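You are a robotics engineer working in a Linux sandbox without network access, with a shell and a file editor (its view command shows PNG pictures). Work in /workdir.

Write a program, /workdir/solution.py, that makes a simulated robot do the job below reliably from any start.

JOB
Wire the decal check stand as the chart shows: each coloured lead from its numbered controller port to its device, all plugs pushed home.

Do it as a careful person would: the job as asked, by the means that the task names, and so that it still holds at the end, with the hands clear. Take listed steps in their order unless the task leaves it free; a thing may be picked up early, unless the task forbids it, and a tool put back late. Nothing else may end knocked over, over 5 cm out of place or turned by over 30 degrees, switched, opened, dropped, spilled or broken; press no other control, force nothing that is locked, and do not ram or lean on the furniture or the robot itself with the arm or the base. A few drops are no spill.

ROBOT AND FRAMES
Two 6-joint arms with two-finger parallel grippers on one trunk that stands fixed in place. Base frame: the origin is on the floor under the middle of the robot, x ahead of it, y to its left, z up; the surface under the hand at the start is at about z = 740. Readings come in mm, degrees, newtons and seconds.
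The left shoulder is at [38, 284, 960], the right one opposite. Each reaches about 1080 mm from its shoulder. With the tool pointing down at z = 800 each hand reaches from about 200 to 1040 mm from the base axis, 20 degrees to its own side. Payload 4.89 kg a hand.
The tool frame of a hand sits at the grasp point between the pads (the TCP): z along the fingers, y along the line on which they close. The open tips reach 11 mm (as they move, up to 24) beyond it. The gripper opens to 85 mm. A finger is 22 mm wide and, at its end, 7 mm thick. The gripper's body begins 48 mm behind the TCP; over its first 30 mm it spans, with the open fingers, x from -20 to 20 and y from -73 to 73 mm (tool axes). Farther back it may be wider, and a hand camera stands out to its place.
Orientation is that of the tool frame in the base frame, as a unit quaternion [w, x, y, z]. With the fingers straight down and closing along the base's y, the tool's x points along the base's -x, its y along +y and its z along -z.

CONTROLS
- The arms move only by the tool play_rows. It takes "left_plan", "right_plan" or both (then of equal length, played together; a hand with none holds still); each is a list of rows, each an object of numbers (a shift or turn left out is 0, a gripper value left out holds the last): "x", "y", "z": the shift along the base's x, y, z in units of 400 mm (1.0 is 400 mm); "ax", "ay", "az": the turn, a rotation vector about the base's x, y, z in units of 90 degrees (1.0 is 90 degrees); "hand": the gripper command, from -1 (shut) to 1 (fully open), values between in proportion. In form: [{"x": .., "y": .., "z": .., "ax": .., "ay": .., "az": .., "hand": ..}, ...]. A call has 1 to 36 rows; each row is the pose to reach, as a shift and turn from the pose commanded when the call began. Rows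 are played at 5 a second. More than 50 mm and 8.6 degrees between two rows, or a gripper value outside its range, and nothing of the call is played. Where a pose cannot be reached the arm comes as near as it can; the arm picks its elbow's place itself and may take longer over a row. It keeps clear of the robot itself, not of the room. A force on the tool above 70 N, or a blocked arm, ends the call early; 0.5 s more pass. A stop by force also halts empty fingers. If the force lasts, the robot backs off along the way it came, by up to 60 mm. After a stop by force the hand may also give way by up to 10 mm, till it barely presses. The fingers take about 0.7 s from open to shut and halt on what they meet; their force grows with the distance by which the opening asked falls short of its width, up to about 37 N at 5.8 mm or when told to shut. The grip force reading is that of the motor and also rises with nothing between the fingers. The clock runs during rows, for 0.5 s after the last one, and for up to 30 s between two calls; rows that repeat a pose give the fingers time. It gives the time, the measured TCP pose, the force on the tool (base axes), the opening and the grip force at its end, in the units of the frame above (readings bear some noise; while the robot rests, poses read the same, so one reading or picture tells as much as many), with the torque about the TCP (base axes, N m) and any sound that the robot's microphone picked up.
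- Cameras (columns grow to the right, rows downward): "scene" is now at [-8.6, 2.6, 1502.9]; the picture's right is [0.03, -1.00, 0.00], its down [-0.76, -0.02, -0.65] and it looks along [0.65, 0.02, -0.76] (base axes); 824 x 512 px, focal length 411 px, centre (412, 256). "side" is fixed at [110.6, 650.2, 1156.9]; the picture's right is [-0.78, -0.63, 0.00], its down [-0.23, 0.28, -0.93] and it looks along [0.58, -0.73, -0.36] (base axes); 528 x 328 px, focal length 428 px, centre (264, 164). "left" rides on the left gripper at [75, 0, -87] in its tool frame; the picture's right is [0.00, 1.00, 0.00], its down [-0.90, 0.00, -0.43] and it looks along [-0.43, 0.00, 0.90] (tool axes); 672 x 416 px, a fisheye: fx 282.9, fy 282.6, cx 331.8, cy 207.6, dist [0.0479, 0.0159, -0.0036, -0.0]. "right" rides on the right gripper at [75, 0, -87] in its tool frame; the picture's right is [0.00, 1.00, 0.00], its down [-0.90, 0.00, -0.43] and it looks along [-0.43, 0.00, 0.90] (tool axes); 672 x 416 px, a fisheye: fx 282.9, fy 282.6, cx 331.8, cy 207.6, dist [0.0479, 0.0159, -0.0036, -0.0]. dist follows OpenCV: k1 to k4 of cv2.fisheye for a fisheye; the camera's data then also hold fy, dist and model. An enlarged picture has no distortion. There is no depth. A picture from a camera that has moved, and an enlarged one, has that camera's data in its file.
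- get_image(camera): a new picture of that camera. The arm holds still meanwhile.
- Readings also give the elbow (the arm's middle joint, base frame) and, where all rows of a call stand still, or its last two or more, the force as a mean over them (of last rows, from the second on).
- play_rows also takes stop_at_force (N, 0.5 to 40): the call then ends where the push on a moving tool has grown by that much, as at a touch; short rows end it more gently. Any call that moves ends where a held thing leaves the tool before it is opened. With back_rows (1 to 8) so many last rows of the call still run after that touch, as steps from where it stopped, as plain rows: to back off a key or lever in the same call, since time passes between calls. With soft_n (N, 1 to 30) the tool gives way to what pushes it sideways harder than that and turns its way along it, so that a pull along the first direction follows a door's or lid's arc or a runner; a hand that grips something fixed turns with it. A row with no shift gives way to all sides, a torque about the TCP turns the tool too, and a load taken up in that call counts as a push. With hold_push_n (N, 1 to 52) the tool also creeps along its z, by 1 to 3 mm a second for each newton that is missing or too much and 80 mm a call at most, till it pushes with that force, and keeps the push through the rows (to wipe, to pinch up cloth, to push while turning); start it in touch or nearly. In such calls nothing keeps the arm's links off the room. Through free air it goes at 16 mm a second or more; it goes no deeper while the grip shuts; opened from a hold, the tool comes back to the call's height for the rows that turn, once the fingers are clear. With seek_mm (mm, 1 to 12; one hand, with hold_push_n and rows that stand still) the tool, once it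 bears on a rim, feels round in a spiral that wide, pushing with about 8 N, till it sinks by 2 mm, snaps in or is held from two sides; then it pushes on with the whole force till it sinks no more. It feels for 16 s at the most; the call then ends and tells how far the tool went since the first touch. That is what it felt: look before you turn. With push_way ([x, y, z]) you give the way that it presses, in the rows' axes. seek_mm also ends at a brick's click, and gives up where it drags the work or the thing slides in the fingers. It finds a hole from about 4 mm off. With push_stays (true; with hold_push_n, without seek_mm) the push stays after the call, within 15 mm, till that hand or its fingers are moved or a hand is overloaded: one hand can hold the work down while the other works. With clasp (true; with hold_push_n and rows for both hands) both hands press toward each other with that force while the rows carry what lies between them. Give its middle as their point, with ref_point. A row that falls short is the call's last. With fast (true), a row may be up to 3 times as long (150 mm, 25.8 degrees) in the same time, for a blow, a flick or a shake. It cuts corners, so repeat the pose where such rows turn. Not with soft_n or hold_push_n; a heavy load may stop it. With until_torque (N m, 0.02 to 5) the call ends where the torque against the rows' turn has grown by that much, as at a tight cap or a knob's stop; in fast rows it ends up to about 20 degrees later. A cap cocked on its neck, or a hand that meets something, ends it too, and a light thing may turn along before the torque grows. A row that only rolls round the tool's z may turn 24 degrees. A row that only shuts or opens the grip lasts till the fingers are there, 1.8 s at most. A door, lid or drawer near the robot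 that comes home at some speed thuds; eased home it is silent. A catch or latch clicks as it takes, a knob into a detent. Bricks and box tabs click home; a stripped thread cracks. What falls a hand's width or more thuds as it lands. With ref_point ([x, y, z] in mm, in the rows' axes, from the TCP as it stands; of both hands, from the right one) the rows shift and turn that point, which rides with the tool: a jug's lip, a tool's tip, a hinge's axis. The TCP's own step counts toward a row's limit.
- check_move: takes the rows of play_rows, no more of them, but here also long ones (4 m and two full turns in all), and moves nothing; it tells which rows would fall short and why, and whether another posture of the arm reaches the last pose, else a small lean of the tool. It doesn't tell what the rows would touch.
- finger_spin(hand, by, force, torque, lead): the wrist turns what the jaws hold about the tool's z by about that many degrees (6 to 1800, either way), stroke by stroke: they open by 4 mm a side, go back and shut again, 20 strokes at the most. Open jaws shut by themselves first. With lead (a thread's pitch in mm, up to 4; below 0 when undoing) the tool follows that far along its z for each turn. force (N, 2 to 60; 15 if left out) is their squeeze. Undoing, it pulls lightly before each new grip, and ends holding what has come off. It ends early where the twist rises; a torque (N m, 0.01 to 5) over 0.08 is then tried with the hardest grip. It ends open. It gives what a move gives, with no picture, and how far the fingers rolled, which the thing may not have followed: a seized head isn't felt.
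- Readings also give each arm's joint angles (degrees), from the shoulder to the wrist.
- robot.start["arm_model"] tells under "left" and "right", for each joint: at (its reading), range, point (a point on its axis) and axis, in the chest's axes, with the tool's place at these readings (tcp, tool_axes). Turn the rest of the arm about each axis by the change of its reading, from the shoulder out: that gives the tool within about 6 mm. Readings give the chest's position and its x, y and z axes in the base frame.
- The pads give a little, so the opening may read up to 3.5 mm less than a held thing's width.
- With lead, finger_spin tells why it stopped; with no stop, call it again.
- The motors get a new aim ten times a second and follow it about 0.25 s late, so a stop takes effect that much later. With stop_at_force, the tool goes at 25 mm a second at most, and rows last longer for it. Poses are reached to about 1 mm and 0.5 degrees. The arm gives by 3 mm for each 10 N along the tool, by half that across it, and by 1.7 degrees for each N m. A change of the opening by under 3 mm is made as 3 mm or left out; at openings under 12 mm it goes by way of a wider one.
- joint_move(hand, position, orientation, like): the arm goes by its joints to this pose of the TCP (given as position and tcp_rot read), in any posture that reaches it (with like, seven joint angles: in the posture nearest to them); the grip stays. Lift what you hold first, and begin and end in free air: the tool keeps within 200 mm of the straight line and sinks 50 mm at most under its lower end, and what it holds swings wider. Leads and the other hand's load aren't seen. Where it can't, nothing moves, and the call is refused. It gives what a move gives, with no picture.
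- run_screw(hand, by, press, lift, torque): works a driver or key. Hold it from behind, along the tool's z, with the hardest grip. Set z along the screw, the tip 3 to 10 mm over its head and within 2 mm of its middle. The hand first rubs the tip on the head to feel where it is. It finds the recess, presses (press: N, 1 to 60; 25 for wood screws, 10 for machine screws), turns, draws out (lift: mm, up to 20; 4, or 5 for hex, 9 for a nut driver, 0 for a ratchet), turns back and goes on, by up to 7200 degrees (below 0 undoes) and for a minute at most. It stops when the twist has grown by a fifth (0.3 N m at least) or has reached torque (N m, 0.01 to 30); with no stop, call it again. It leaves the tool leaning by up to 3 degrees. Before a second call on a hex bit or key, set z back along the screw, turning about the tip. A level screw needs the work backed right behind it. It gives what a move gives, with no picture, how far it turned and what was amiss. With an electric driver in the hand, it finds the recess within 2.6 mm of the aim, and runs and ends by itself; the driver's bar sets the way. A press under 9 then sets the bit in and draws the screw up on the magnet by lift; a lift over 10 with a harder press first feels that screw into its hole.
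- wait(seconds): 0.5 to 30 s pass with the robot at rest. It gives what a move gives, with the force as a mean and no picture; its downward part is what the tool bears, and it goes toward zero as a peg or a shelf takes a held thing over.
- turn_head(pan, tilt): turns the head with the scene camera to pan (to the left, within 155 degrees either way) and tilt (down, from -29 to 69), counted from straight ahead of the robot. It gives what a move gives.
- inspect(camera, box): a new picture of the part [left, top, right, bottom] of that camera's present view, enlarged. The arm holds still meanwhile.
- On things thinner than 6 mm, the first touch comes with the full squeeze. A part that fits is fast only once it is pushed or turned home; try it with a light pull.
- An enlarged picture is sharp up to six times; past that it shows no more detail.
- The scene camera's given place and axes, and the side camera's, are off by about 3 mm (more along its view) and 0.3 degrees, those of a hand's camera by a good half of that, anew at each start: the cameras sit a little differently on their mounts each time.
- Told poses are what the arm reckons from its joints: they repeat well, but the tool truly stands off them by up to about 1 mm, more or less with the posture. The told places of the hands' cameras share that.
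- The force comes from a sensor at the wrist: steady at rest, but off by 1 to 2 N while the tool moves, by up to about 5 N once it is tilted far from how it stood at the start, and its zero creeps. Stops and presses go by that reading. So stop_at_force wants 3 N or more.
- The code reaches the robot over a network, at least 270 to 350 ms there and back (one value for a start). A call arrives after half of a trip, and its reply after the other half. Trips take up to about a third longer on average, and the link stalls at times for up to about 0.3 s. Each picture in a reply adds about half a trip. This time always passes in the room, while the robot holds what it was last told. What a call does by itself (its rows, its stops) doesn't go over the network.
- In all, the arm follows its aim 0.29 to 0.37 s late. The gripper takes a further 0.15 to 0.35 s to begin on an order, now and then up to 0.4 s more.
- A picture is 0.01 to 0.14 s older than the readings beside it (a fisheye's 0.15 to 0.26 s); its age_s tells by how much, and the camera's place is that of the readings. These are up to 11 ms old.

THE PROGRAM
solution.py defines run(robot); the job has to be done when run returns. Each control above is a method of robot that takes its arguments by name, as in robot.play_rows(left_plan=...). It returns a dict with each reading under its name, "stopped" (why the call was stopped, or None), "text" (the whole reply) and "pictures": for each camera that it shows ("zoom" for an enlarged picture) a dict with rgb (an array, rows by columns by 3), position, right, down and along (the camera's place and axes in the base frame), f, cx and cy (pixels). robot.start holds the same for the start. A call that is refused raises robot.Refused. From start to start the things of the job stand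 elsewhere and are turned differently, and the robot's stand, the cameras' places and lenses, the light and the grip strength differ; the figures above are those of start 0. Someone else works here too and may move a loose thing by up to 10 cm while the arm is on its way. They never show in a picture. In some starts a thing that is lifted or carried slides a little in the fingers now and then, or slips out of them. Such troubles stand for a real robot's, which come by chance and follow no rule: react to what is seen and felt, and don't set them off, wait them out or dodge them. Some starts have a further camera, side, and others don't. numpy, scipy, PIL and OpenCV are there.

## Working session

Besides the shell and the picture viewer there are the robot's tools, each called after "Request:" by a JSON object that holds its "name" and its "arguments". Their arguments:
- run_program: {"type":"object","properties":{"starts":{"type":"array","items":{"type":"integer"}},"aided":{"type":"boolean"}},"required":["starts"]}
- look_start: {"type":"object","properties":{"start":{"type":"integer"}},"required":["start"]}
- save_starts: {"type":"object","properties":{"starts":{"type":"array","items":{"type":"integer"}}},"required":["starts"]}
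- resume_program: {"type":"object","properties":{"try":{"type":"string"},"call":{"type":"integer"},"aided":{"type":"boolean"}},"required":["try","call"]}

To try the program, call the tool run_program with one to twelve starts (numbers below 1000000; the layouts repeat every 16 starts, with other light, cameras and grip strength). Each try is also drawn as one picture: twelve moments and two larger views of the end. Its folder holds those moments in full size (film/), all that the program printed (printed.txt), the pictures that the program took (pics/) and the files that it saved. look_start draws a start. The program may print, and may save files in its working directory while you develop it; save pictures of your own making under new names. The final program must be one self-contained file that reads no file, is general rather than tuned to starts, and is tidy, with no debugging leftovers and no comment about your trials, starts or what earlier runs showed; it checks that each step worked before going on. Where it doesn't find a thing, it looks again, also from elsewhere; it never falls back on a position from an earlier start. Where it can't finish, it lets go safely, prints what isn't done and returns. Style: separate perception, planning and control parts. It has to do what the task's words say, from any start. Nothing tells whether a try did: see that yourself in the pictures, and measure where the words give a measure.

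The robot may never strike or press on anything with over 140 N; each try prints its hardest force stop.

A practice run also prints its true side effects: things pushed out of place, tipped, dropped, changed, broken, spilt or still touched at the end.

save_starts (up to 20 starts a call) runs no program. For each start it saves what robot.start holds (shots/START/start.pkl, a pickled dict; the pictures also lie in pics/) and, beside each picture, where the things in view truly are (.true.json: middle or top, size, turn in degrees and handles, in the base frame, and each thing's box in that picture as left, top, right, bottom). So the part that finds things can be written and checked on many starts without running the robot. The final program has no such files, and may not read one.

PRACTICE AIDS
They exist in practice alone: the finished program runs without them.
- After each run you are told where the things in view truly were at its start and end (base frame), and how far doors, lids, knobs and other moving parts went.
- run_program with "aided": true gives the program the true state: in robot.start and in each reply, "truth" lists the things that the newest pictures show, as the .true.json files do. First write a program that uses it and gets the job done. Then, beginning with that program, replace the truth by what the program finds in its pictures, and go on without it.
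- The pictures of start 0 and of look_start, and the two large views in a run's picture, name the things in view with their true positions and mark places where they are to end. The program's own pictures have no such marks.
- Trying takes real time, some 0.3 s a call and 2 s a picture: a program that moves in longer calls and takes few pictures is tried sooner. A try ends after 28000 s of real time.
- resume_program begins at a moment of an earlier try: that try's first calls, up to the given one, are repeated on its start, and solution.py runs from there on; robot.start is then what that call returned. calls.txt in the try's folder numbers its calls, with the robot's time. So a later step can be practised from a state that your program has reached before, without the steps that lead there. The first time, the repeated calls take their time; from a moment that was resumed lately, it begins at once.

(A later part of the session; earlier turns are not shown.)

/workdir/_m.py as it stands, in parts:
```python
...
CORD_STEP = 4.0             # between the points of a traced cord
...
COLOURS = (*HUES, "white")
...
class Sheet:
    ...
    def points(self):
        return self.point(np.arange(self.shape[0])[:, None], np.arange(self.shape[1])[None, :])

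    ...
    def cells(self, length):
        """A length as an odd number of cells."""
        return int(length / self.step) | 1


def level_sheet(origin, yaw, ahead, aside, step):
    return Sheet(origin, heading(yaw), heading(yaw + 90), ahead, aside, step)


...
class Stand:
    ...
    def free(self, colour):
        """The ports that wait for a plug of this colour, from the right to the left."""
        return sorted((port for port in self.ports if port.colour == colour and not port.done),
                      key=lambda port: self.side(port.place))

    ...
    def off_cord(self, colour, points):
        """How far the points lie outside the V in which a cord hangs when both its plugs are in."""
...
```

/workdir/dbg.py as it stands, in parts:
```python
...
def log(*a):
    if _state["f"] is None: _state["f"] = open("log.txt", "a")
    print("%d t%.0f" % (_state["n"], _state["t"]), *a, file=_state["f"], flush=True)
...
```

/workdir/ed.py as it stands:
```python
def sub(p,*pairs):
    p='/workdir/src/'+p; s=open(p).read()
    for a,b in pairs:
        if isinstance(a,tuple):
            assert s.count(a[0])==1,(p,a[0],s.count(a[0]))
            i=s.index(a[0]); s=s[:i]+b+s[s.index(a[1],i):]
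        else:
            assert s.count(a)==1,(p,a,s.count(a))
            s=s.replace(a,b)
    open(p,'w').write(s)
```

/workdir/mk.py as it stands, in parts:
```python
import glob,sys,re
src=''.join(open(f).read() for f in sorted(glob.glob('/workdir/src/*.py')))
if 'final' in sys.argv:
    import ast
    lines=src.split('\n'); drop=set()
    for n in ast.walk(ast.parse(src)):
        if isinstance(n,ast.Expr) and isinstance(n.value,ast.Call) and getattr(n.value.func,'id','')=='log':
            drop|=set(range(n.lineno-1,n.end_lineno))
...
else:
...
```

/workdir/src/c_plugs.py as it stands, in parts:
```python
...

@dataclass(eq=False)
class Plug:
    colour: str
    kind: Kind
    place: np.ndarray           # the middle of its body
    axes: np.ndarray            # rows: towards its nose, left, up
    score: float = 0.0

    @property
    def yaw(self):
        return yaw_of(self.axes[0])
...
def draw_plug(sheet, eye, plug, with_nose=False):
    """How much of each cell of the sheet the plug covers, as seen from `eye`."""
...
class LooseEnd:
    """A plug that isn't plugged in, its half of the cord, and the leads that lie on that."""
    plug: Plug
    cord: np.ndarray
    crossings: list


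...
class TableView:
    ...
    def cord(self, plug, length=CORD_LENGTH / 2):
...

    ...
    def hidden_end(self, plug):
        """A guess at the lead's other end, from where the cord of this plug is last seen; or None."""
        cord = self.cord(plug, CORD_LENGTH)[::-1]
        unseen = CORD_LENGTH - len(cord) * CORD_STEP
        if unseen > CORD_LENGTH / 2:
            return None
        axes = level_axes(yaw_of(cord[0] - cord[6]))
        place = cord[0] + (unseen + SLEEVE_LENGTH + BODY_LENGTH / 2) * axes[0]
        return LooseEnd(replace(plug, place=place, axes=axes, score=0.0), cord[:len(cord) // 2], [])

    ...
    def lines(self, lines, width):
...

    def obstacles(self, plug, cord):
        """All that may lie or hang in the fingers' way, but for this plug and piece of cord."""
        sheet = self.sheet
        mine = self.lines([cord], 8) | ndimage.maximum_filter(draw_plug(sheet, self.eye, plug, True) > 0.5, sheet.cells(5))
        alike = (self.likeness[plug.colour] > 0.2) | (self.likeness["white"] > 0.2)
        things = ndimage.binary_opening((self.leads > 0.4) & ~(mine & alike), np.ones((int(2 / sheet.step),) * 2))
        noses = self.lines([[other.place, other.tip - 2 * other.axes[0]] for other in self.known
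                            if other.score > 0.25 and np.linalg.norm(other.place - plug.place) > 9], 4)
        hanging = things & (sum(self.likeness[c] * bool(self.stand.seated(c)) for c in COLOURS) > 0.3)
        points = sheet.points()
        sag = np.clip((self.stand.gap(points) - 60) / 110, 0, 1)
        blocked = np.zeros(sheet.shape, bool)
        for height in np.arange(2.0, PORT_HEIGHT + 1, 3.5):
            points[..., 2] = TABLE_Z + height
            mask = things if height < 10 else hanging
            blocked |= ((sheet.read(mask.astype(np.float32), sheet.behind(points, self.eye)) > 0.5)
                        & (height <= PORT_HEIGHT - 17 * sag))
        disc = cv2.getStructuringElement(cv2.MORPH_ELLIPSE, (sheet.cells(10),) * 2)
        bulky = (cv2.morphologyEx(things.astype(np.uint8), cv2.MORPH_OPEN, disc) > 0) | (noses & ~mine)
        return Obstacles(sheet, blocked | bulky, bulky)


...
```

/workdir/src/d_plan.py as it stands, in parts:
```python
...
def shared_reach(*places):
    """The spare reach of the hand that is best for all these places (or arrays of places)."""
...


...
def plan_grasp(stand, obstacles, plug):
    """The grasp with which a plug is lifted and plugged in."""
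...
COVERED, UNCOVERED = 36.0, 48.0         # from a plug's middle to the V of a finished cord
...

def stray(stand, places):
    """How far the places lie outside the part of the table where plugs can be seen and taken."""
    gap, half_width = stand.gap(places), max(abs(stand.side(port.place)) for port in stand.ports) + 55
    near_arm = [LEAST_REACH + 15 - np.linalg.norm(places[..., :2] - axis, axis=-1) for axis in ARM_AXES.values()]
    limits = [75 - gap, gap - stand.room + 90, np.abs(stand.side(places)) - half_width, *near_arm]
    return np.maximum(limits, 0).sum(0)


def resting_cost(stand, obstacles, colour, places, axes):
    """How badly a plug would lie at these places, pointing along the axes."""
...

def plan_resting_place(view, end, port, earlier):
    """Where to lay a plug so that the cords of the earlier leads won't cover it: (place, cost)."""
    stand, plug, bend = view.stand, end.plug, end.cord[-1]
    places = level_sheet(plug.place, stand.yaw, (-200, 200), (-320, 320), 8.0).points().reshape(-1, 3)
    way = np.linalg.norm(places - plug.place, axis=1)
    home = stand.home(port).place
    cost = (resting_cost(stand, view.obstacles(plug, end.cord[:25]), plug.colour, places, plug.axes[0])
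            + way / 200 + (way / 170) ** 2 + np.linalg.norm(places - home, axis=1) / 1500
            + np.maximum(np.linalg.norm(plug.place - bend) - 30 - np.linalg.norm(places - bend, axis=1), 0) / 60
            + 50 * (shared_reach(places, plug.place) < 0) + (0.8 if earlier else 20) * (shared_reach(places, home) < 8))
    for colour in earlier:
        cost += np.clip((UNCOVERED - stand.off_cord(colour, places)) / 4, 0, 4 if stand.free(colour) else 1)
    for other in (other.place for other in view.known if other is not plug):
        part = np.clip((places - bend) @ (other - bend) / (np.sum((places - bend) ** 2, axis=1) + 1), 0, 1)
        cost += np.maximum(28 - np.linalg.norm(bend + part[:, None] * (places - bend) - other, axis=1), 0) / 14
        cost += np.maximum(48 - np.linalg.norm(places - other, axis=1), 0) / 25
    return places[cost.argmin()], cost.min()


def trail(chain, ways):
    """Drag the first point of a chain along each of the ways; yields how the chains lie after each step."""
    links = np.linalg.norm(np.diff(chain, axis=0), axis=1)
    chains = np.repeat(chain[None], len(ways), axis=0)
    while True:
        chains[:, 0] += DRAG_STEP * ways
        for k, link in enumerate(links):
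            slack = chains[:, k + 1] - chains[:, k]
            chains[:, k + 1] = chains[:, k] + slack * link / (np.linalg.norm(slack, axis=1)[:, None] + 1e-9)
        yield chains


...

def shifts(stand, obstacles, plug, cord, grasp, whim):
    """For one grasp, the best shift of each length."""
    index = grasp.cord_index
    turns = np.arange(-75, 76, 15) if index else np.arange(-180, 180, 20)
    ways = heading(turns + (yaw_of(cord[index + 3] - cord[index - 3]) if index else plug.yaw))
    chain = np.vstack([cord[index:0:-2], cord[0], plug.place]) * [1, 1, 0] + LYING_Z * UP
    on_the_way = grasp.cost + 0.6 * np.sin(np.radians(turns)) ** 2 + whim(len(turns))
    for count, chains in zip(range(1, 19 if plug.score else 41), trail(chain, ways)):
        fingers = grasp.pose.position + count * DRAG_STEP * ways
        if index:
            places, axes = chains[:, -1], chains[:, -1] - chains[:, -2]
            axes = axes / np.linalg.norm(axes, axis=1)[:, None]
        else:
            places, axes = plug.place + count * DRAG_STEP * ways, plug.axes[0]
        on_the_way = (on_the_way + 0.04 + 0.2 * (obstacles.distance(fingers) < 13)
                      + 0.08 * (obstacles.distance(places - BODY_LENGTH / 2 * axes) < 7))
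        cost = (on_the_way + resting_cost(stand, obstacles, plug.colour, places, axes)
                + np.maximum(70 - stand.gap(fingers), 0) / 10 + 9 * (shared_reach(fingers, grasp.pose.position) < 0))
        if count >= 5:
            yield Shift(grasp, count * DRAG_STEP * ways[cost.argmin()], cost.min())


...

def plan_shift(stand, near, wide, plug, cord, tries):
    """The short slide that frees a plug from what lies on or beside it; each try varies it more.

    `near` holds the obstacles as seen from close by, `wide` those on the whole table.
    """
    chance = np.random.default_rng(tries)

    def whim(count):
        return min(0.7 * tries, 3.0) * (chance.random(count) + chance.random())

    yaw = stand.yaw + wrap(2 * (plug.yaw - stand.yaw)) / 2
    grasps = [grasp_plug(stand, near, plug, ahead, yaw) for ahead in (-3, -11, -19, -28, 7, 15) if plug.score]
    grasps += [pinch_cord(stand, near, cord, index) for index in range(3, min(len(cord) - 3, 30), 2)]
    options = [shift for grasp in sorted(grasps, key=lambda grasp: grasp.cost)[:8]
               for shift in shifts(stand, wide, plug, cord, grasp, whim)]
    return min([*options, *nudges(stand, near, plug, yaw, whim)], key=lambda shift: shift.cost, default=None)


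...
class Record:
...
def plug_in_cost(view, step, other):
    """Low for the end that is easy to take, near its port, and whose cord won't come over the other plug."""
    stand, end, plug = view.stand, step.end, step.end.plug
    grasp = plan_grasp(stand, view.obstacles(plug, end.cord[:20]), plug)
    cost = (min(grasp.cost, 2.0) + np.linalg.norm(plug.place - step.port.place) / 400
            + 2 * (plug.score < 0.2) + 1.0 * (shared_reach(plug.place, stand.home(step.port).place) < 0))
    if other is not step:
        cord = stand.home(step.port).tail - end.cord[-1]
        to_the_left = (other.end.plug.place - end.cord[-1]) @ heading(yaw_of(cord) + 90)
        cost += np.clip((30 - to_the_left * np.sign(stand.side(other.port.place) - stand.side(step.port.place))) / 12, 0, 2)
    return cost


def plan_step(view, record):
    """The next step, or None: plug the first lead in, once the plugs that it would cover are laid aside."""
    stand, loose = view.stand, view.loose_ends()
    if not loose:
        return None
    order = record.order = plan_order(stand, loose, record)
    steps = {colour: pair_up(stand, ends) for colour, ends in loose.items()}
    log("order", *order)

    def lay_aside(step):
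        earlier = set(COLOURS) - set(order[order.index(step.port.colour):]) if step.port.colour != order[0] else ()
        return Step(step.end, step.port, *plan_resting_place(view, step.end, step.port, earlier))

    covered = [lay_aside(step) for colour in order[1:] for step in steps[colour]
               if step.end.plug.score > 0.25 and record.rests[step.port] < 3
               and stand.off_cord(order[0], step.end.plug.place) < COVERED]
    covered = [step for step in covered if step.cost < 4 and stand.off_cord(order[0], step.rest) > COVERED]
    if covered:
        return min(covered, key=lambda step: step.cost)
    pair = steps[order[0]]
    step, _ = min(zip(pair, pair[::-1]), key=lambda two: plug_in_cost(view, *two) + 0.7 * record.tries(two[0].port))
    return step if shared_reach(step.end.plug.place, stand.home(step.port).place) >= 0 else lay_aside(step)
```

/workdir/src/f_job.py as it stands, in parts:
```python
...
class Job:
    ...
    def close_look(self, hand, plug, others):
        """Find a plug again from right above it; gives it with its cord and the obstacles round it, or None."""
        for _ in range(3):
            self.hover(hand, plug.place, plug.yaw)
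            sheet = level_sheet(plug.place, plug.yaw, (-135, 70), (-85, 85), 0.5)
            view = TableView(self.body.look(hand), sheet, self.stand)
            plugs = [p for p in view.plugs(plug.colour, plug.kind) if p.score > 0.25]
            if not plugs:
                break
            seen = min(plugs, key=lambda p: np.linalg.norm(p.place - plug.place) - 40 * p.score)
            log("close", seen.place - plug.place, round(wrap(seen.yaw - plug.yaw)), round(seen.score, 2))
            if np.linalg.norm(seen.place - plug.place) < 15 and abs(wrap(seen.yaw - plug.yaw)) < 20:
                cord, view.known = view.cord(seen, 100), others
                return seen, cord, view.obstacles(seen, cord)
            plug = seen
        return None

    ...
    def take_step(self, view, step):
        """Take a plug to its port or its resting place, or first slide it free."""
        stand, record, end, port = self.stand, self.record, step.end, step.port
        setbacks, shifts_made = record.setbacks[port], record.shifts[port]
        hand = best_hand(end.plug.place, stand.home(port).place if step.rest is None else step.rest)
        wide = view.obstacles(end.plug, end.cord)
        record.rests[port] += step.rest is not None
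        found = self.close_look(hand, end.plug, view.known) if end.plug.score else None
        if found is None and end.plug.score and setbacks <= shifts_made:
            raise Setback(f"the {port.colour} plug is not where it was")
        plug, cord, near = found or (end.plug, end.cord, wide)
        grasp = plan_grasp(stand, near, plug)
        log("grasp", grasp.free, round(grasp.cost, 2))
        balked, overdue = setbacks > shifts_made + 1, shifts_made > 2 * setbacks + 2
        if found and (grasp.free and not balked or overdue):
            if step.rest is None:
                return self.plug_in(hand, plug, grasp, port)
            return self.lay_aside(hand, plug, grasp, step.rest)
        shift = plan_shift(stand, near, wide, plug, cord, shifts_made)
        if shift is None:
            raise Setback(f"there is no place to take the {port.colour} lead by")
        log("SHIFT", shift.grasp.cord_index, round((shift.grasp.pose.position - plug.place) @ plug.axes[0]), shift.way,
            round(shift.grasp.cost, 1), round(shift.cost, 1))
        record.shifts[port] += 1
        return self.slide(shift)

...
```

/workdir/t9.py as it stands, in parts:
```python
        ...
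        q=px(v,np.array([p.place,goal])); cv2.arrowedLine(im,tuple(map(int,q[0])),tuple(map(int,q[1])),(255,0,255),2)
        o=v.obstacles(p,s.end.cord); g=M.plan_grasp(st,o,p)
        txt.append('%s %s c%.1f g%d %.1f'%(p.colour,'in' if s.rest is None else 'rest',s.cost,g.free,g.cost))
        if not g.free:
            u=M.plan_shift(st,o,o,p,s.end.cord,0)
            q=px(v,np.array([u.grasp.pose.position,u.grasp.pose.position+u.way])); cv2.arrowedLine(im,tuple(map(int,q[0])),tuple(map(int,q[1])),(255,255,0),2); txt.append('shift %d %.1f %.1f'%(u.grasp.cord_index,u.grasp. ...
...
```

View /workdir/v/a.png

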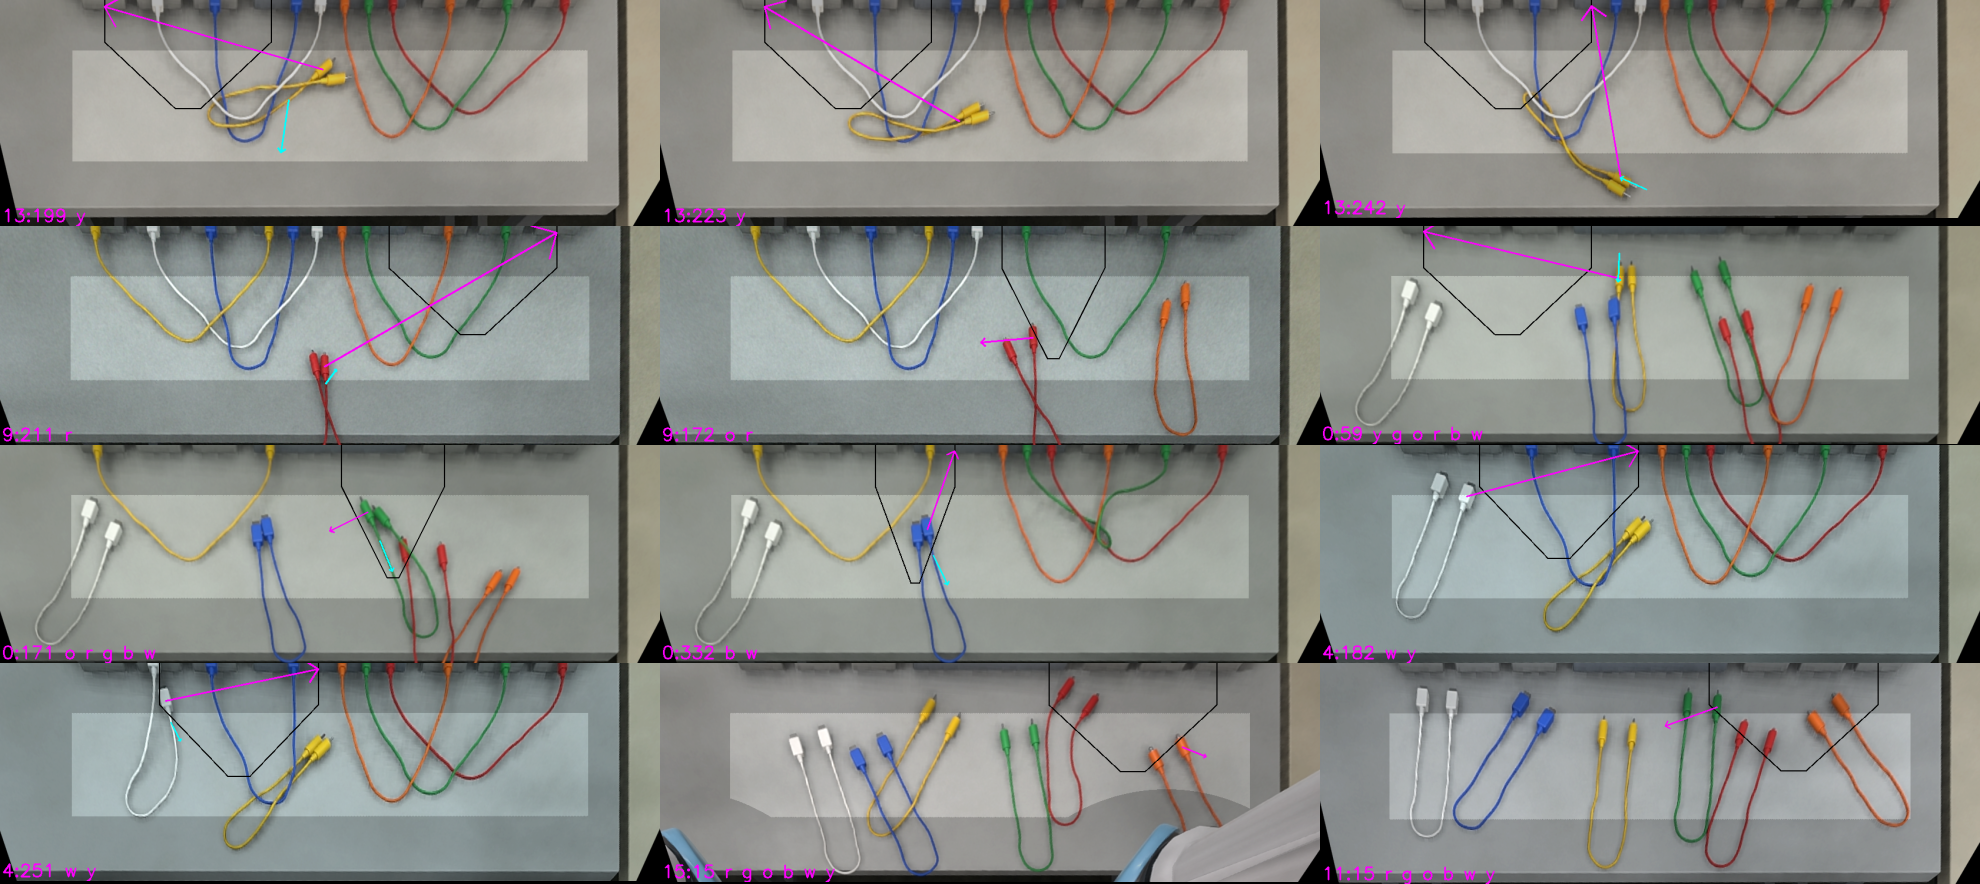

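```bash
cd /workdir; python3 - <<'E'
from ed import sub
sub('c_plugs.py',
('''    crossings: list
''','''    crossings: list = ()

    def stump(self, length):
        return replace(self, cord=self.cord[:int(length / CORD_STEP)])
'''),
('cord[:len(cord) // 2], [])','cord[:len(cord) // 2])'),
(('    def obstacles(self, plug, cord):','        hanging = things'),'''    def obstacles(self, *ends):
        """All that may lie or hang in the fingers' way, but for these ends of one lead."""
        sheet = self.sheet
        plugs = sum(draw_plug(sheet, self.eye, end.plug, True) for end in ends) > 0.5
        mine = self.lines([end.cord for end in ends], 8) | ndimage.maximum_filter(plugs, sheet.cells(5))
        alike = (self.likeness[ends[0].plug.colour] > 0.2) | (self.likeness["white"] > 0.2)
        things = ndimage.binary_opening((self.leads > 0.4) & ~(mine & alike), np.ones((int(2 / sheet.step),) * 2))
        noses = self.lines([[other.place, other.tip - 2 * other.axes[0]] for other in self.known if other.score > 0.25
                            and all(np.linalg.norm(other.place - end.plug.place) > 9 for end in ends)], 4)
'''))
sub('d_plan.py',
(('def plan_resting_place','def trail'),'''def laying_costs(view, obstacles, step, earlier, moves):
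    """For each move, how badly a plug would then lie while the earlier leads are wired."""
    stand, plug, bend = view.stand, step.end.plug, step.end.cord[-1]
    places, way, home = plug.place + moves, np.linalg.norm(moves, axis=1), stand.home(step.port).place
    cost = (resting_cost(stand, obstacles, plug.colour, places, plug.axes[0])
            + 0.3 * (way > 1) + way / 200 + (way / 170) ** 2 + np.linalg.norm(places - home, axis=1) / 1500
            + np.maximum(np.linalg.norm(plug.place - bend) - 30 - np.linalg.norm(places - bend, axis=1), 0) / 60
            + 50 * (shared_reach(places, plug.place) < 0) + (0.8 if earlier else 20) * (shared_reach(places, home) < 5))
    for colour in earlier:
        cost += np.clip((UNCOVERED - stand.off_cord(colour, places)) / 8, 0, 3.5 if stand.free(colour) else 1)
    for other in (other.place for other in view.known if other.colour != plug.colour):
        part = np.clip((places - bend) @ (other - bend) / (np.sum((places - bend) ** 2, axis=1) + 1), 0, 1)
        cost += np.maximum(28 - np.linalg.norm(bend + part[:, None] * (places - bend) - other, axis=1), 0) / 14
        cost += np.maximum(46 - np.linalg.norm(places - other, axis=1), 0) / 25
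    return cost


def plan_rest(view, steps, earlier):
    """The step that lays one of a lead's plugs aside, with room left for the other; its cost is less the gain."""
    moves = level_sheet(np.zeros(3), view.stand.yaw, (-160, 160), (-320, 320), 8.0).points().reshape(-1, 3)
    way = np.linalg.norm(moves, axis=1)
    obstacles = view.obstacles(*(step.end for step in steps))
    costs = [laying_costs(view, obstacles, step, earlier, moves) for step in steps]
    bend = np.mean([step.end.cord[-1] for step in steps], axis=0)

    def squeeze(right, left):
        """High where the plugs would lie close together or with their cord crossed."""
        apart = np.cross(right - bend, left - bend)[..., 2] / (np.linalg.norm(right - bend, axis=-1) + 1)
        return np.clip((24 - apart) / 8, 0, 3) + np.maximum(46 - np.linalg.norm(left - right, axis=-1), 0) / 15

    options = []
    for index, step in enumerate(steps):
        places, cost = step.end.plug.place + moves, costs[index] + 99 * (way < 14)
        if len(steps) == 2:
            other, turn = steps[1 - index].end.plug.place, slice(None, None, 1 - 2 * index)
            cost = cost + squeeze(*(places, other)[turn])
            best = np.argsort(cost)[:300]
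            places = places[best]
            cost = cost[best] + np.min(costs[1 - index] + squeeze(*(places[:, None], other + moves)[turn]), axis=1)
        options.append(replace(step, rest=places[cost.argmin()], cost=cost.min() - np.sum(costs, axis=0)[way.argmin()]))
    return min(options, key=lambda step: step.cost)


'''),
('def shifts(stand, obstacles, plug, cord, grasp, whim):','def shifts(stand, obstacles, end, grasp, whim):'),
('    index = grasp.cord_index\n','    plug, cord, index = end.plug, end.cord, grasp.cord_index\n'),
('def plan_shift(stand, near, wide, plug, cord, tries):','def plan_shift(stand, near, wide, end, tries):'),
('    chance = np.random.default_rng(tries)','    plug, cord, chance = end.plug, end.cord, np.random.default_rng(tries)'),
('shifts(stand, wide, plug, cord, grasp, whim)]','shifts(stand, wide, end, grasp, whim)]'),
('view.obstacles(plug, end.cord[:20])','view.obstacles(end.stump(80))'),
(('    def lay_aside(step):','    pair = steps'),'''    rests = [plan_rest(view, steps[colour], set(COLOURS) - set(order[turn:])) for turn, colour in enumerate(order)
             if turn and all(step.end.plug.score > 0.25 and record.rests[step.port] < 3 for step in steps[colour])
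             and any(stand.off_cord(order[0], step.end.plug.place) < COVERED for step in steps[colour])]
    if any(step.cost < -0.2 for step in rests):
        return min(rests, key=lambda step: step.cost)
'''),
('''    return step if shared_reach(step.end.plug.place, stand.home(step.port).place) >= 0 else lay_aside(step)''',
'''    return step if shared_reach(step.end.plug.place, stand.home(step.port).place) >= 0 else plan_rest(view, pair, ())'''),
(('@dataclass\nclass Step:','@dataclass\nclass Record'),''),
('''def stray(stand''','''@dataclass
class Step:
    """Put a loose end into its port or, if `rest` is a place, lay it there for later."""
    end: LooseEnd
    port: Port
    rest: np.ndarray = None
    cost: float = 0.0


def stray(stand'''))
sub('f_job.py',
('gives it with its cord and the obstacles round it, or None.','gives its end and the obstacles round it, or None.'),
('''                cord, view.known = view.cord(seen, 100), others
                return seen, cord, view.obstacles(seen, cord)
''','''                end, view.known = LooseEnd(seen, view.cord(seen, 100)), others
                return end, view.obstacles(end)
'''),
('view.obstacles(end.plug, end.cord)','view.obstacles(end)'),
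('''        plug, cord, near = found or (end.plug, end.cord, wide)
        grasp = plan_grasp(stand, near, plug)
''','''        end, near = found or (end, wide)
        plug, grasp = end.plug, plan_grasp(stand, near, end.plug)
'''),
('wide, plug, cord, shifts_made)','wide, end, shifts_made)'),
('log("SHIFT", shift.grasp.cord_index,','log("SHIFT", shift.grasp.cord_index if shift.grasp.opening else "nudge",'))
E
sed -i 's/v.obstacles(p,s.end.cord)/v.obstacles(s.end)/; s/plan_shift(st,o,o,p,s.end.cord,0)/plan_shift(st,o,o,s.end,0)/' t9.py
python3 t9.py 011_start{0,1,2,3,4,6,7,9,10,11,13,15}:0 008_start{5,12}:0 011_start9:172 011_start13:104 011_start0:97,37 && python3 mk.py
```

```text
011_start0 15 [785. -70.] 2.3 0.3 y g o r b w | white rest c-5.5 g1 0.0
011_start1 15 [ 885. -170.] 2.0 0.3 g b w y o r | orange rest c-1.6 g1 0.0
011_start2 15 [ 885. -171.] 2.3 0.3 g b w y o r | red rest c-7.2 g1 0.0
011_start3 15 [ 836. -121.] 2.3 0.3 r g o b y w | orange rest c-7.8 g1 0.0
011_start4 15 [884. -20.] 2.3 0.3 r g b w y o | orange rest c-10.3 g1 0.0
011_start6 15 [835. -20.] 2.1 0.3 r g o b w y | orange rest c-2.4 g1 0.0
011_start7 15 [834. -71.] 2.0 0.3 r g b w y o | orange rest c-8.6 g1 0.0
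011_start9 15 [785. -21.] 2.1 0.3 g b w y o r | red rest c-12.7 g1 0.7
011_start10 15 [786. -71.] 1.7 0.3 r g b y o w | orange rest c-3.6 g1 0.0
011_start11 15 [ 835. -170.] 2.0 0.3 r g o b w y | orange rest c-10.3 g1 0.0
011_start13 15 [ 835. -170.] 2.2 0.3 r g b w y o | orange rest c-8.5 g1 0.0
011_start15 15 [ 585. -120.] 1.9 0.3 r g o b w y | orange rest c-5.6 g1 0.0
008_start5 15 [885. -70.] 2.0 0.3 r g o b w y | orange rest c-8.7 g1 0.0
008_start12 15 [785.  30.] 2.2 0.3 r g o b w y | orange rest c-7.6 g1 1.1
011_start9 172 [785. -21.] 1.1 0.3 o r | red rest c-2.6 g1 0.0
011_start13 104 [ 835. -170.] 1.7 0.3 b w y o | yellow rest c-8.4 g1 0.0
011_start0 97 [785. -70.] 2.1 0.4 g o r b w | red rest c-17.0 g0 2.4 | shift 0 0.8 1.5
011_start0 37 [785. -70.] 2.1 0.3 y g o r b w | blue rest c-4.0 g1 0.0
```

```bash
cd /workdir && ls && wc -l src/*.py && python3 mk.py && wc -l solution.py
```

```text
_m.py
base.py
dbg.py
dev.py
ed.py
ex.py
geo.py
hv.py
lg.sh
mk.py
pics
runs
sheet.py
shots
solution.py
src
src_v1
src_v2
start0
t1.py
t10.py
t11.py
t2.py
t3.py
t4.py
t5.py
t6.py
t7.py
t8.py
t9.py
v
x1.py
  161 src/a_head.py
  327 src/b_stand.py
  266 src/c_plugs.py
  386 src/d_plan.py
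  136 src/e_control.py
  353 src/f_job.py
 1629 total
1662 solution.py
```

```bash
cd /workdir && cat src/f_job.py
```

```text
# ---------------------------------------------------------------------------- the job

PARKING = {"left": Pose(np.array([520.0, 560.0, 1120.0]), 0.0), "right": Pose(np.array([520.0, -580.0, 1120.0]), 0.0)}
HEAD_TURNS = ((-5, 47), (12, 42), (-22, 52))
TRAVEL_Z = 940.0            # of the TCP, over the stand's boxes and what stands near
HOVER = 85.0                # over a grasp, for the look at the plug
LIFT = 55.0                 # takes a carried plug over those that are plugged in
FIRST_PUSH, LAST_PUSH = 22.0, 28.0
NOSE_UP = 3.0               # a push dips the plug's nose by more than this
MOST_ROUNDS = 70


class Job:
    def __init__(self, robot):
        self.body = Body(robot)
        self.stand = None
        self.overview = None
        self.record = Record()

    # ---- getting to know the stand

    def zoom(self, origin, yaw, ahead, aside, heights):
        corners = block_corners(np.array([origin[0], origin[1], 0.0]), yaw, ahead, aside, heights)
        return self.body.look("scene", self.overview.box_round(corners))

    def read_stand(self):
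        """Find the ports with the head, and from the chart the colour that each takes."""
        for pan, tilt in HEAD_TURNS:
            self.body.call("turn_head", pan=pan, tilt=tilt)
            self.overview = self.body.look("scene")
            for near in find_controller(self.overview):
                zooms = [self.zoom(near, 0, (-80, 30), aside, (TABLE_Z, TABLE_Z + BOX_HEIGHT))
                         for aside in ((-170, 170), (130, 470), (-470, -130))]
                stand = find_stand(zooms, near)
                if stand is None:
                    continue
                chart = read_chart(self.zoom(stand.middle, stand.yaw, (140, 260), (-190, 190), (820, 1090)))
                if assign_colours(stand, chart, [read_label(stand, device, zooms) for device in stand.devices]):
                    return stand
        return None

    def survey_pose(self, side, gap):
        rotation = tool_rotation(self.stand.yaw, 30)
        camera = self.stand.at(gap, side, self.stand.middle[2] + 125)
        return Pose(camera - rotation.apply([75, 0, -87]), self.stand.yaw, 30)

    def survey(self):
        """Measure the ports with each hand's own camera, which is set true by its view of the fingers."""
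        body, stand = self.body, self.stand
        views = {hand: [] for hand in HANDS}
        for left, right, gap in ((280, -70, 205), (70, -280, 205), (170, -170, 190), (330, -20, 190), (20, -330, 190)):
            goals = {"left": self.survey_pose(left, gap), "right": self.survey_pose(right, gap)}
            body.move({hand: self.route(hand, goal) for hand, goal in goals.items()}, WIDE_OPEN)
            for hand in HANDS:
                views[hand].append((body.look(hand), *body.measured(hand)))
            if len(views["left"]) < 2:
                continue
            errors = {hand: camera_error(views[hand]) for hand in HANDS}
            places = {hand: locate_ports(stand, [picture.moved(rotation.apply(errors[hand]))
                                                 for picture, _, rotation in views[hand]]) for hand in HANDS}
            if all(found is not None for found in places.values()):
                break
        else:
            return False
        shift = np.mean(list(places.values()), axis=(0, 1)) - np.mean([port.place for port in stand.ports], axis=0)
        body.camera_errors = {**errors, "scene": shift}
        self.overview = self.overview.moved(shift)
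        stand.middle = stand.middle + shift
        stand.yaw = yaw_of(np.mean([found[PORT_COUNT] - found[-1] for found in places.values()], axis=0)) - 90
        for index, port in enumerate(stand.ports):
            port.place = port.place + shift
            port.seen_by = {hand: found[index] for hand, found in places.items()}
        return True

    # ---- moving about

    def route(self, hand, goal):
        """From where the hand is to a pose in free air, keeping high on the way."""
        start, high = self.body.poses[hand], []
        if np.linalg.norm((goal.position - start.position)[:2]) > 250 or min(start.position[2], goal.position[2]) < 820:
            high = [pose.at_height(TRAVEL_Z) for pose in (start, goal) if pose.position[2] < TRAVEL_Z]
        return [within_reach(hand, pose) for pose in (*high, goal)]

    def park(self, but=None):
        routes = {hand: self.route(hand, PARKING[hand]) for hand in HANDS
                  if hand != but and np.linalg.norm(self.body.poses[hand].position - PARKING[hand].position) > 5}
        if routes:
            self.body.move(routes)

    def hover(self, hand, place, yaw):
        """Hold the open hand over a place on the table, with the other one out of its way."""
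        self.park(but=hand)
        pose = pose_of_tips(place + HOVER * UP, wrist_yaw(hand, place, yaw))
        self.body.move({hand: self.route(hand, pose)}, WIDE_OPEN)

    # ---- looking at the leads

    def view_table(self, camera):
        """The table before the stand as the head sees it, or one half of it as a hand does."""
        stand, body = self.stand, self.body
        self.park()
        if camera == "scene":
            picture = self.zoom(stand.middle, stand.yaw, (-320, 0), (-520, 520), (TABLE_Z, TABLE_Z + BOX_HEIGHT))
        else:
            side = 200 if camera == "left" else -200
            body.move({camera: self.route(camera, Pose(stand.at(40, side, TABLE_Z + 330), stand.yaw, 0.0))}, WIDE_OPEN)
            corners = block_corners(stand.at(0, side, TABLE_Z), stand.yaw, (-330, 0), (-290, 290), (0,))
            picture = body.look(camera, body.look(camera).box_round(corners))
        stand.room = stand.room or measure_room(picture, stand)
        sheet = level_sheet(stand.at(0, 0, LYING_Z), stand.yaw, (-stand.room - 20, 10), (-560, 560), 1.0)
        return picture, TableView(picture, sheet, stand)

    def next_step(self):
        """Look the table over, from elsewhere if need be; gives the view and the best step, or None."""
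        stand = self.stand
        for camera in ("scene", *HANDS):
            picture, view = self.view_table(camera)
            if camera == "scene":
                row = TableView(picture, level_sheet(stand.middle, stand.yaw, (-90, 40), (-460, 460), 1.0), stand, -50)
                doubtful = [port for port in stand.ports
                            if port.done and row.match(stand.home(port), (0,), (8, 4)).score < 0.15]
                if not all([self.check_port(port) for port in doubtful]):
                    picture, view = self.view_table(camera)
            step = plan_step(view, self.record)
            if step is not None:
                return view, step
        return None

    def close_look(self, hand, plug, others):
        """Find a plug again from right above it; gives its end and the obstacles round it, or None."""
        for _ in range(3):
            self.hover(hand, plug.place, plug.yaw)
            sheet = level_sheet(plug.place, plug.yaw, (-135, 70), (-85, 85), 0.5)
            view = TableView(self.body.look(hand), sheet, self.stand)
            plugs = [p for p in view.plugs(plug.colour, plug.kind) if p.score > 0.25]
            if not plugs:
                break
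            seen = min(plugs, key=lambda p: np.linalg.norm(p.place - plug.place) - 40 * p.score)
            log("close", seen.place - plug.place, round(wrap(seen.yaw - plug.yaw)), round(seen.score, 2))
            if np.linalg.norm(seen.place - plug.place) < 15 and abs(wrap(seen.yaw - plug.yaw)) < 20:
                end, view.known = LooseEnd(seen, view.cord(seen, 100)), others
                return end, view.obstacles(end)
            plug = seen
        return None

    def look_at_grip(self, hand, held):
        """The held plug as it now sits between the fingers (tool axes)."""
        if not self.body.holds(hand, held.kind.width):
            raise Setback(f"the {held.colour} plug has left the fingers")
        picture = self.body.look(hand, self.body.grip_boxes[hand])
        frame = self.body.measured(hand)
        seen = in_tool(find_held_plug(picture, in_room(held, *frame)), *frame)
        log("held", seen.place - held.place, round(seen.score, 2),
            round(float(np.degrees(np.arcsin(seen.axes[0] @ held.axes[2]))), 1))
        return seen

    def check_port(self, port):
        """Look at a port from close by, and press its plug home if that stands out; tells whether one is in."""
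        stand, hand = self.stand, best_hand(self.stand.home(port).place)
        home = stand.home(port, hand)
        self.hover(hand, home.tail, stand.yaw)
        view = TableView(self.body.look(hand), level_sheet(home.place, stand.yaw, (-70, 40), (-60, 60), 0.5), stand, -20)
        seen = view.match(home, (0,), (12, 3))
        stands_out = (home.place - seen.place) @ heading(stand.yaw)
        log("check", port.colour, port.name, round(seen.score, 2), round(stands_out, 1))
        port.done = seen.score > 0.2
        if port.done and stands_out > 2.2:
            pose = pose_of_tips(home.place - (stands_out + 3) * heading(stand.yaw) - 4 * UP, stand.yaw)
            self.grip(hand, Grasp(pose, port.kind.width + 9), port.kind.width)
            self.body.push(hand, heading(stand.yaw), LAST_PUSH)
            self.let_go(hand)
        return port.done

    # ---- handling plugs and cords

    def grip(self, hand, grasp, width=None):
        """Go down on a thing and shut the fingers; they have to stop on it, at its width if that is given."""
        body = self.body
        pose = replace(grasp.pose, yaw=wrist_yaw(hand, grasp.pose.position, grasp.pose.yaw))
        body.move({hand: [within_reach(hand, pose.shifted(60 * UP)), pose.shifted(36 * UP)]}, grasp.opening, step=12)
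        left = body.feel(hand, [pose], 4, 4)
        log("down", left)
        if left[2] < -3:
            raise Setback("something lies in the fingers' way")
        reached = body.set_fingers(hand, 0)
        log("width", reached)
        if reached < min(grasp.opening, 1) or (width and not body.holds(hand, width)):
            raise Setback(f"the fingers stopped at {reached} mm, which is not what they were to take")

    def let_go(self, hand, height=45.0):
        """Open the fingers and raise them gently; a cord that has caught on them is given slack."""
        body = self.body
        body.set_fingers(hand, body.opening(hand) + 10)
        start = body.poses[hand]
        for more in (10, 20, 30):
            if np.linalg.norm(body.feel(hand, [within_reach(hand, start.shifted(height * UP))], 5, 15)) < 4:
                return
            log("caught", body.force(hand))
            pull = body.force(hand) * [1, 1, 0]
            start = start.shifted(more * pull / (np.linalg.norm(pull) + 1))
            body.feel(hand, [start.shifted(15 * UP)], 5, 15)
            body.set_fingers(hand, body.opening(hand) + more)
        raise Setback("something hangs on the fingers")

    def lift_over(self, hand, goal, force, lift=LIFT):
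        """Bring a held plug to a pose, over the other plugs and clear of the stand; a snag stops it."""
        body, stand = self.body, self.stand
        backed = [pose.shifted(-max(60 - stand.gap(pose.position), 0) * heading(stand.yaw))
                  for pose in (body.poses[hand], goal)]
        high = [within_reach(hand, pose.at_height(LYING_Z + FINGER_REACH + lift)) for pose in backed]
        body.move({hand: [*high, goal]}, step=CARRY_STEP, stop_at_force=force)

    def lay_down(self, hand, pose, lift=LIFT):
        self.lift_over(hand, pose.shifted(min(lift, 25) * UP), 10, lift)
        self.body.feel(hand, [pose], 4, 4)

    def insert(self, hand, held, port):
        """Push a plug home: it has to snap in or be seen all the way in."""
        body, stand, way, mouth = self.body, self.stand, heading(self.stand.yaw), port.seen_by[hand]
        for seek in (4, 7):
            held = self.look_at_grip(hand, held)
            aim = before = aim_plug(held, mouth - 2.5 * way, stand.yaw, NOSE_UP)
            if abs(aim.rotation.apply(held.axes[0])[2]) > 0.15:
                raise Setback(f"the {held.colour} plug has tipped in the fingers")
            for force, options in ((FIRST_PUSH, {"seek_mm": seek}), (LAST_PUSH, {})):
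                body.move({hand: [aim]}, step=5)
                heard = body.push(hand, way, force, **options)
                held = self.look_at_grip(hand, held)
                tip = in_room(held, *body.measured(hand)).tip
                depth = (tip - mouth) @ way
                log("push", heard, round(depth - held.kind.nose, 1), round(body.poses[hand].lean - aim.lean))
                if depth > held.kind.nose - (2.5 if heard else 1.2):
                    return
                if depth < 2:
                    break
                aim = aim_plug(held, tip, stand.yaw)
            body.move({hand: [body.poses[hand].shifted(-(max(depth, 0) + 6) * way), before.shifted(-5 * way)]}, step=5)
        raise Setback(f"the {held.colour} plug didn't go into {port.name}")

    def plug_in(self, hand, plug, grasp, port):
        body, stand = self.body, self.stand
        self.grip(hand, grasp, plug.kind.width)
        taken_at = body.poses[hand]
        held = in_tool(plug, *body.measured(hand))
        held = replace(held, place=held.place * [1, 0, 1], axes=tool_rotation(0, LEAN).as_matrix())
        try:
            self.lift_over(hand, aim_plug(held, port.seen_by[hand] - 8 * heading(stand.yaw), stand.yaw),
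                           min(6 + 2 * self.record.setbacks[port], 14))
            self.insert(hand, held, port)
        except Setback:
            if body.opening(hand) > 6:
                self.lay_down(hand, taken_at)
            raise
        port.done = True
        self.let_go(hand)

    def lay_aside(self, hand, plug, grasp, place):
        self.grip(hand, grasp, plug.kind.width)
        way = (place - plug.place) * [1, 1, 0]
        self.lay_down(hand, self.body.poses[hand].shifted(way), min(np.linalg.norm(way) / 4 + 5, LIFT))
        self.let_go(hand)

    def slide(self, shift):
        """Take a plug or its cord and draw it along the table, as far as it goes easily."""
        body, start = self.body, shift.grasp.pose.position
        hand = best_hand(start, start + shift.way)
        if body.poses[hand].position[2] > TRAVEL_Z:
            self.hover(hand, start - FINGER_REACH * UP, shift.grasp.pose.yaw)
        self.grip(hand, shift.grasp)
        pose = body.poses[hand].shifted((5 if shift.grasp.cord_index else 1.5) * UP)
        left = body.feel(hand, [pose, pose.shifted(shift.way)], 4, 4)
        log("slid", left, body.opening(hand))
        if np.linalg.norm(left) > 4:
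            body.feel(hand, [body.poses[hand].towards(pose, 0.3)], 4, 4)
        self.let_go(hand, 150)

    def take_step(self, view, step):
        """Take a plug to its port or its resting place, or first slide it free."""
        stand, record, end, port = self.stand, self.record, step.end, step.port
        setbacks, shifts_made = record.setbacks[port], record.shifts[port]
        hand = best_hand(end.plug.place, stand.home(port).place if step.rest is None else step.rest)
        wide = view.obstacles(end)
        record.rests[port] += step.rest is not None
        found = self.close_look(hand, end.plug, view.known) if end.plug.score else None
        if found is None and end.plug.score and setbacks <= shifts_made:
            raise Setback(f"the {port.colour} plug is not where it was")
        end, near = found or (end, wide)
        plug, grasp = end.plug, plan_grasp(stand, near, end.plug)
        log("grasp", grasp.free, round(grasp.cost, 2))
        balked, overdue = setbacks > shifts_made + 1, shifts_made > 2 * setbacks + 2
        if found and (grasp.free and not balked or overdue):
            if step.rest is None:
                return self.plug_in(hand, plug, grasp, port)
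            return self.lay_aside(hand, plug, grasp, step.rest)
        shift = plan_shift(stand, near, wide, end, shifts_made)
        if shift is None:
            raise Setback(f"there is no place to take the {port.colour} lead by")
        log("SHIFT", shift.grasp.cord_index if shift.grasp.opening else "nudge", round((shift.grasp.pose.position - plug.place) @ plug.axes[0]), shift.way,
            round(shift.grasp.cost, 1), round(shift.cost, 1))
        record.shifts[port] += 1
        return self.slide(shift)

    # ---- the whole job

    def get_clear(self):
        """After a setback: let go of all that is held, and raise the hands."""
        for hand in HANDS:
            self.body.take_over(hand)
            if self.body.poses[hand].position[2] < TABLE_Z + HOVER:
                with suppress(Setback):
                    self.let_go(hand, 150)

    def wire(self):
        """Plug in one loose end after the other, till a last look at every port finds nothing amiss."""
        ports = sorted(self.stand.ports, key=lambda port: self.stand.side(port.place))
        for _ in range(MOST_ROUNDS):
            step = None
            try:
                if all(port.done for port in ports) and all([self.check_port(port) for port in ports]):
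                    return
                found = self.next_step()
                if found is None:
                    return
                view, step = found
                log("STEP", step.end.plug.colour, step.port.name, step.end.plug.place, round(step.end.plug.yaw),
                    round(step.end.plug.score, 2), *(() if step.rest is None else ("REST", step.rest - step.end.plug.place, round(step.cost, 1))))
                self.take_step(view, step)
            except Setback as trouble:
                print(f"Trying again: {trouble}.")
                if step is not None:
                    self.record.setbacks[step.port] += 1
                self.get_clear()

    def work(self):
        try:
            self.park()
            self.stand = self.read_stand()
            if self.stand is None or not self.survey():
                raise Setback("the stand's ports or its chart could not be made out")
            log("stand", self.stand.middle, round(self.stand.yaw, 2))
            self.wire()
            missing = [f"{port.colour} at {port.name}" for port in self.stand.ports if not port.done]
            print("Not done: " + ", ".join(missing) + "." if missing else "All leads are plugged in.")
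        except Setback as trouble:
            print(f"No lead is plugged in: {trouble}.")
        with suppress(Setback):
            self.park()


def run(robot):
    Job(robot).work()
```

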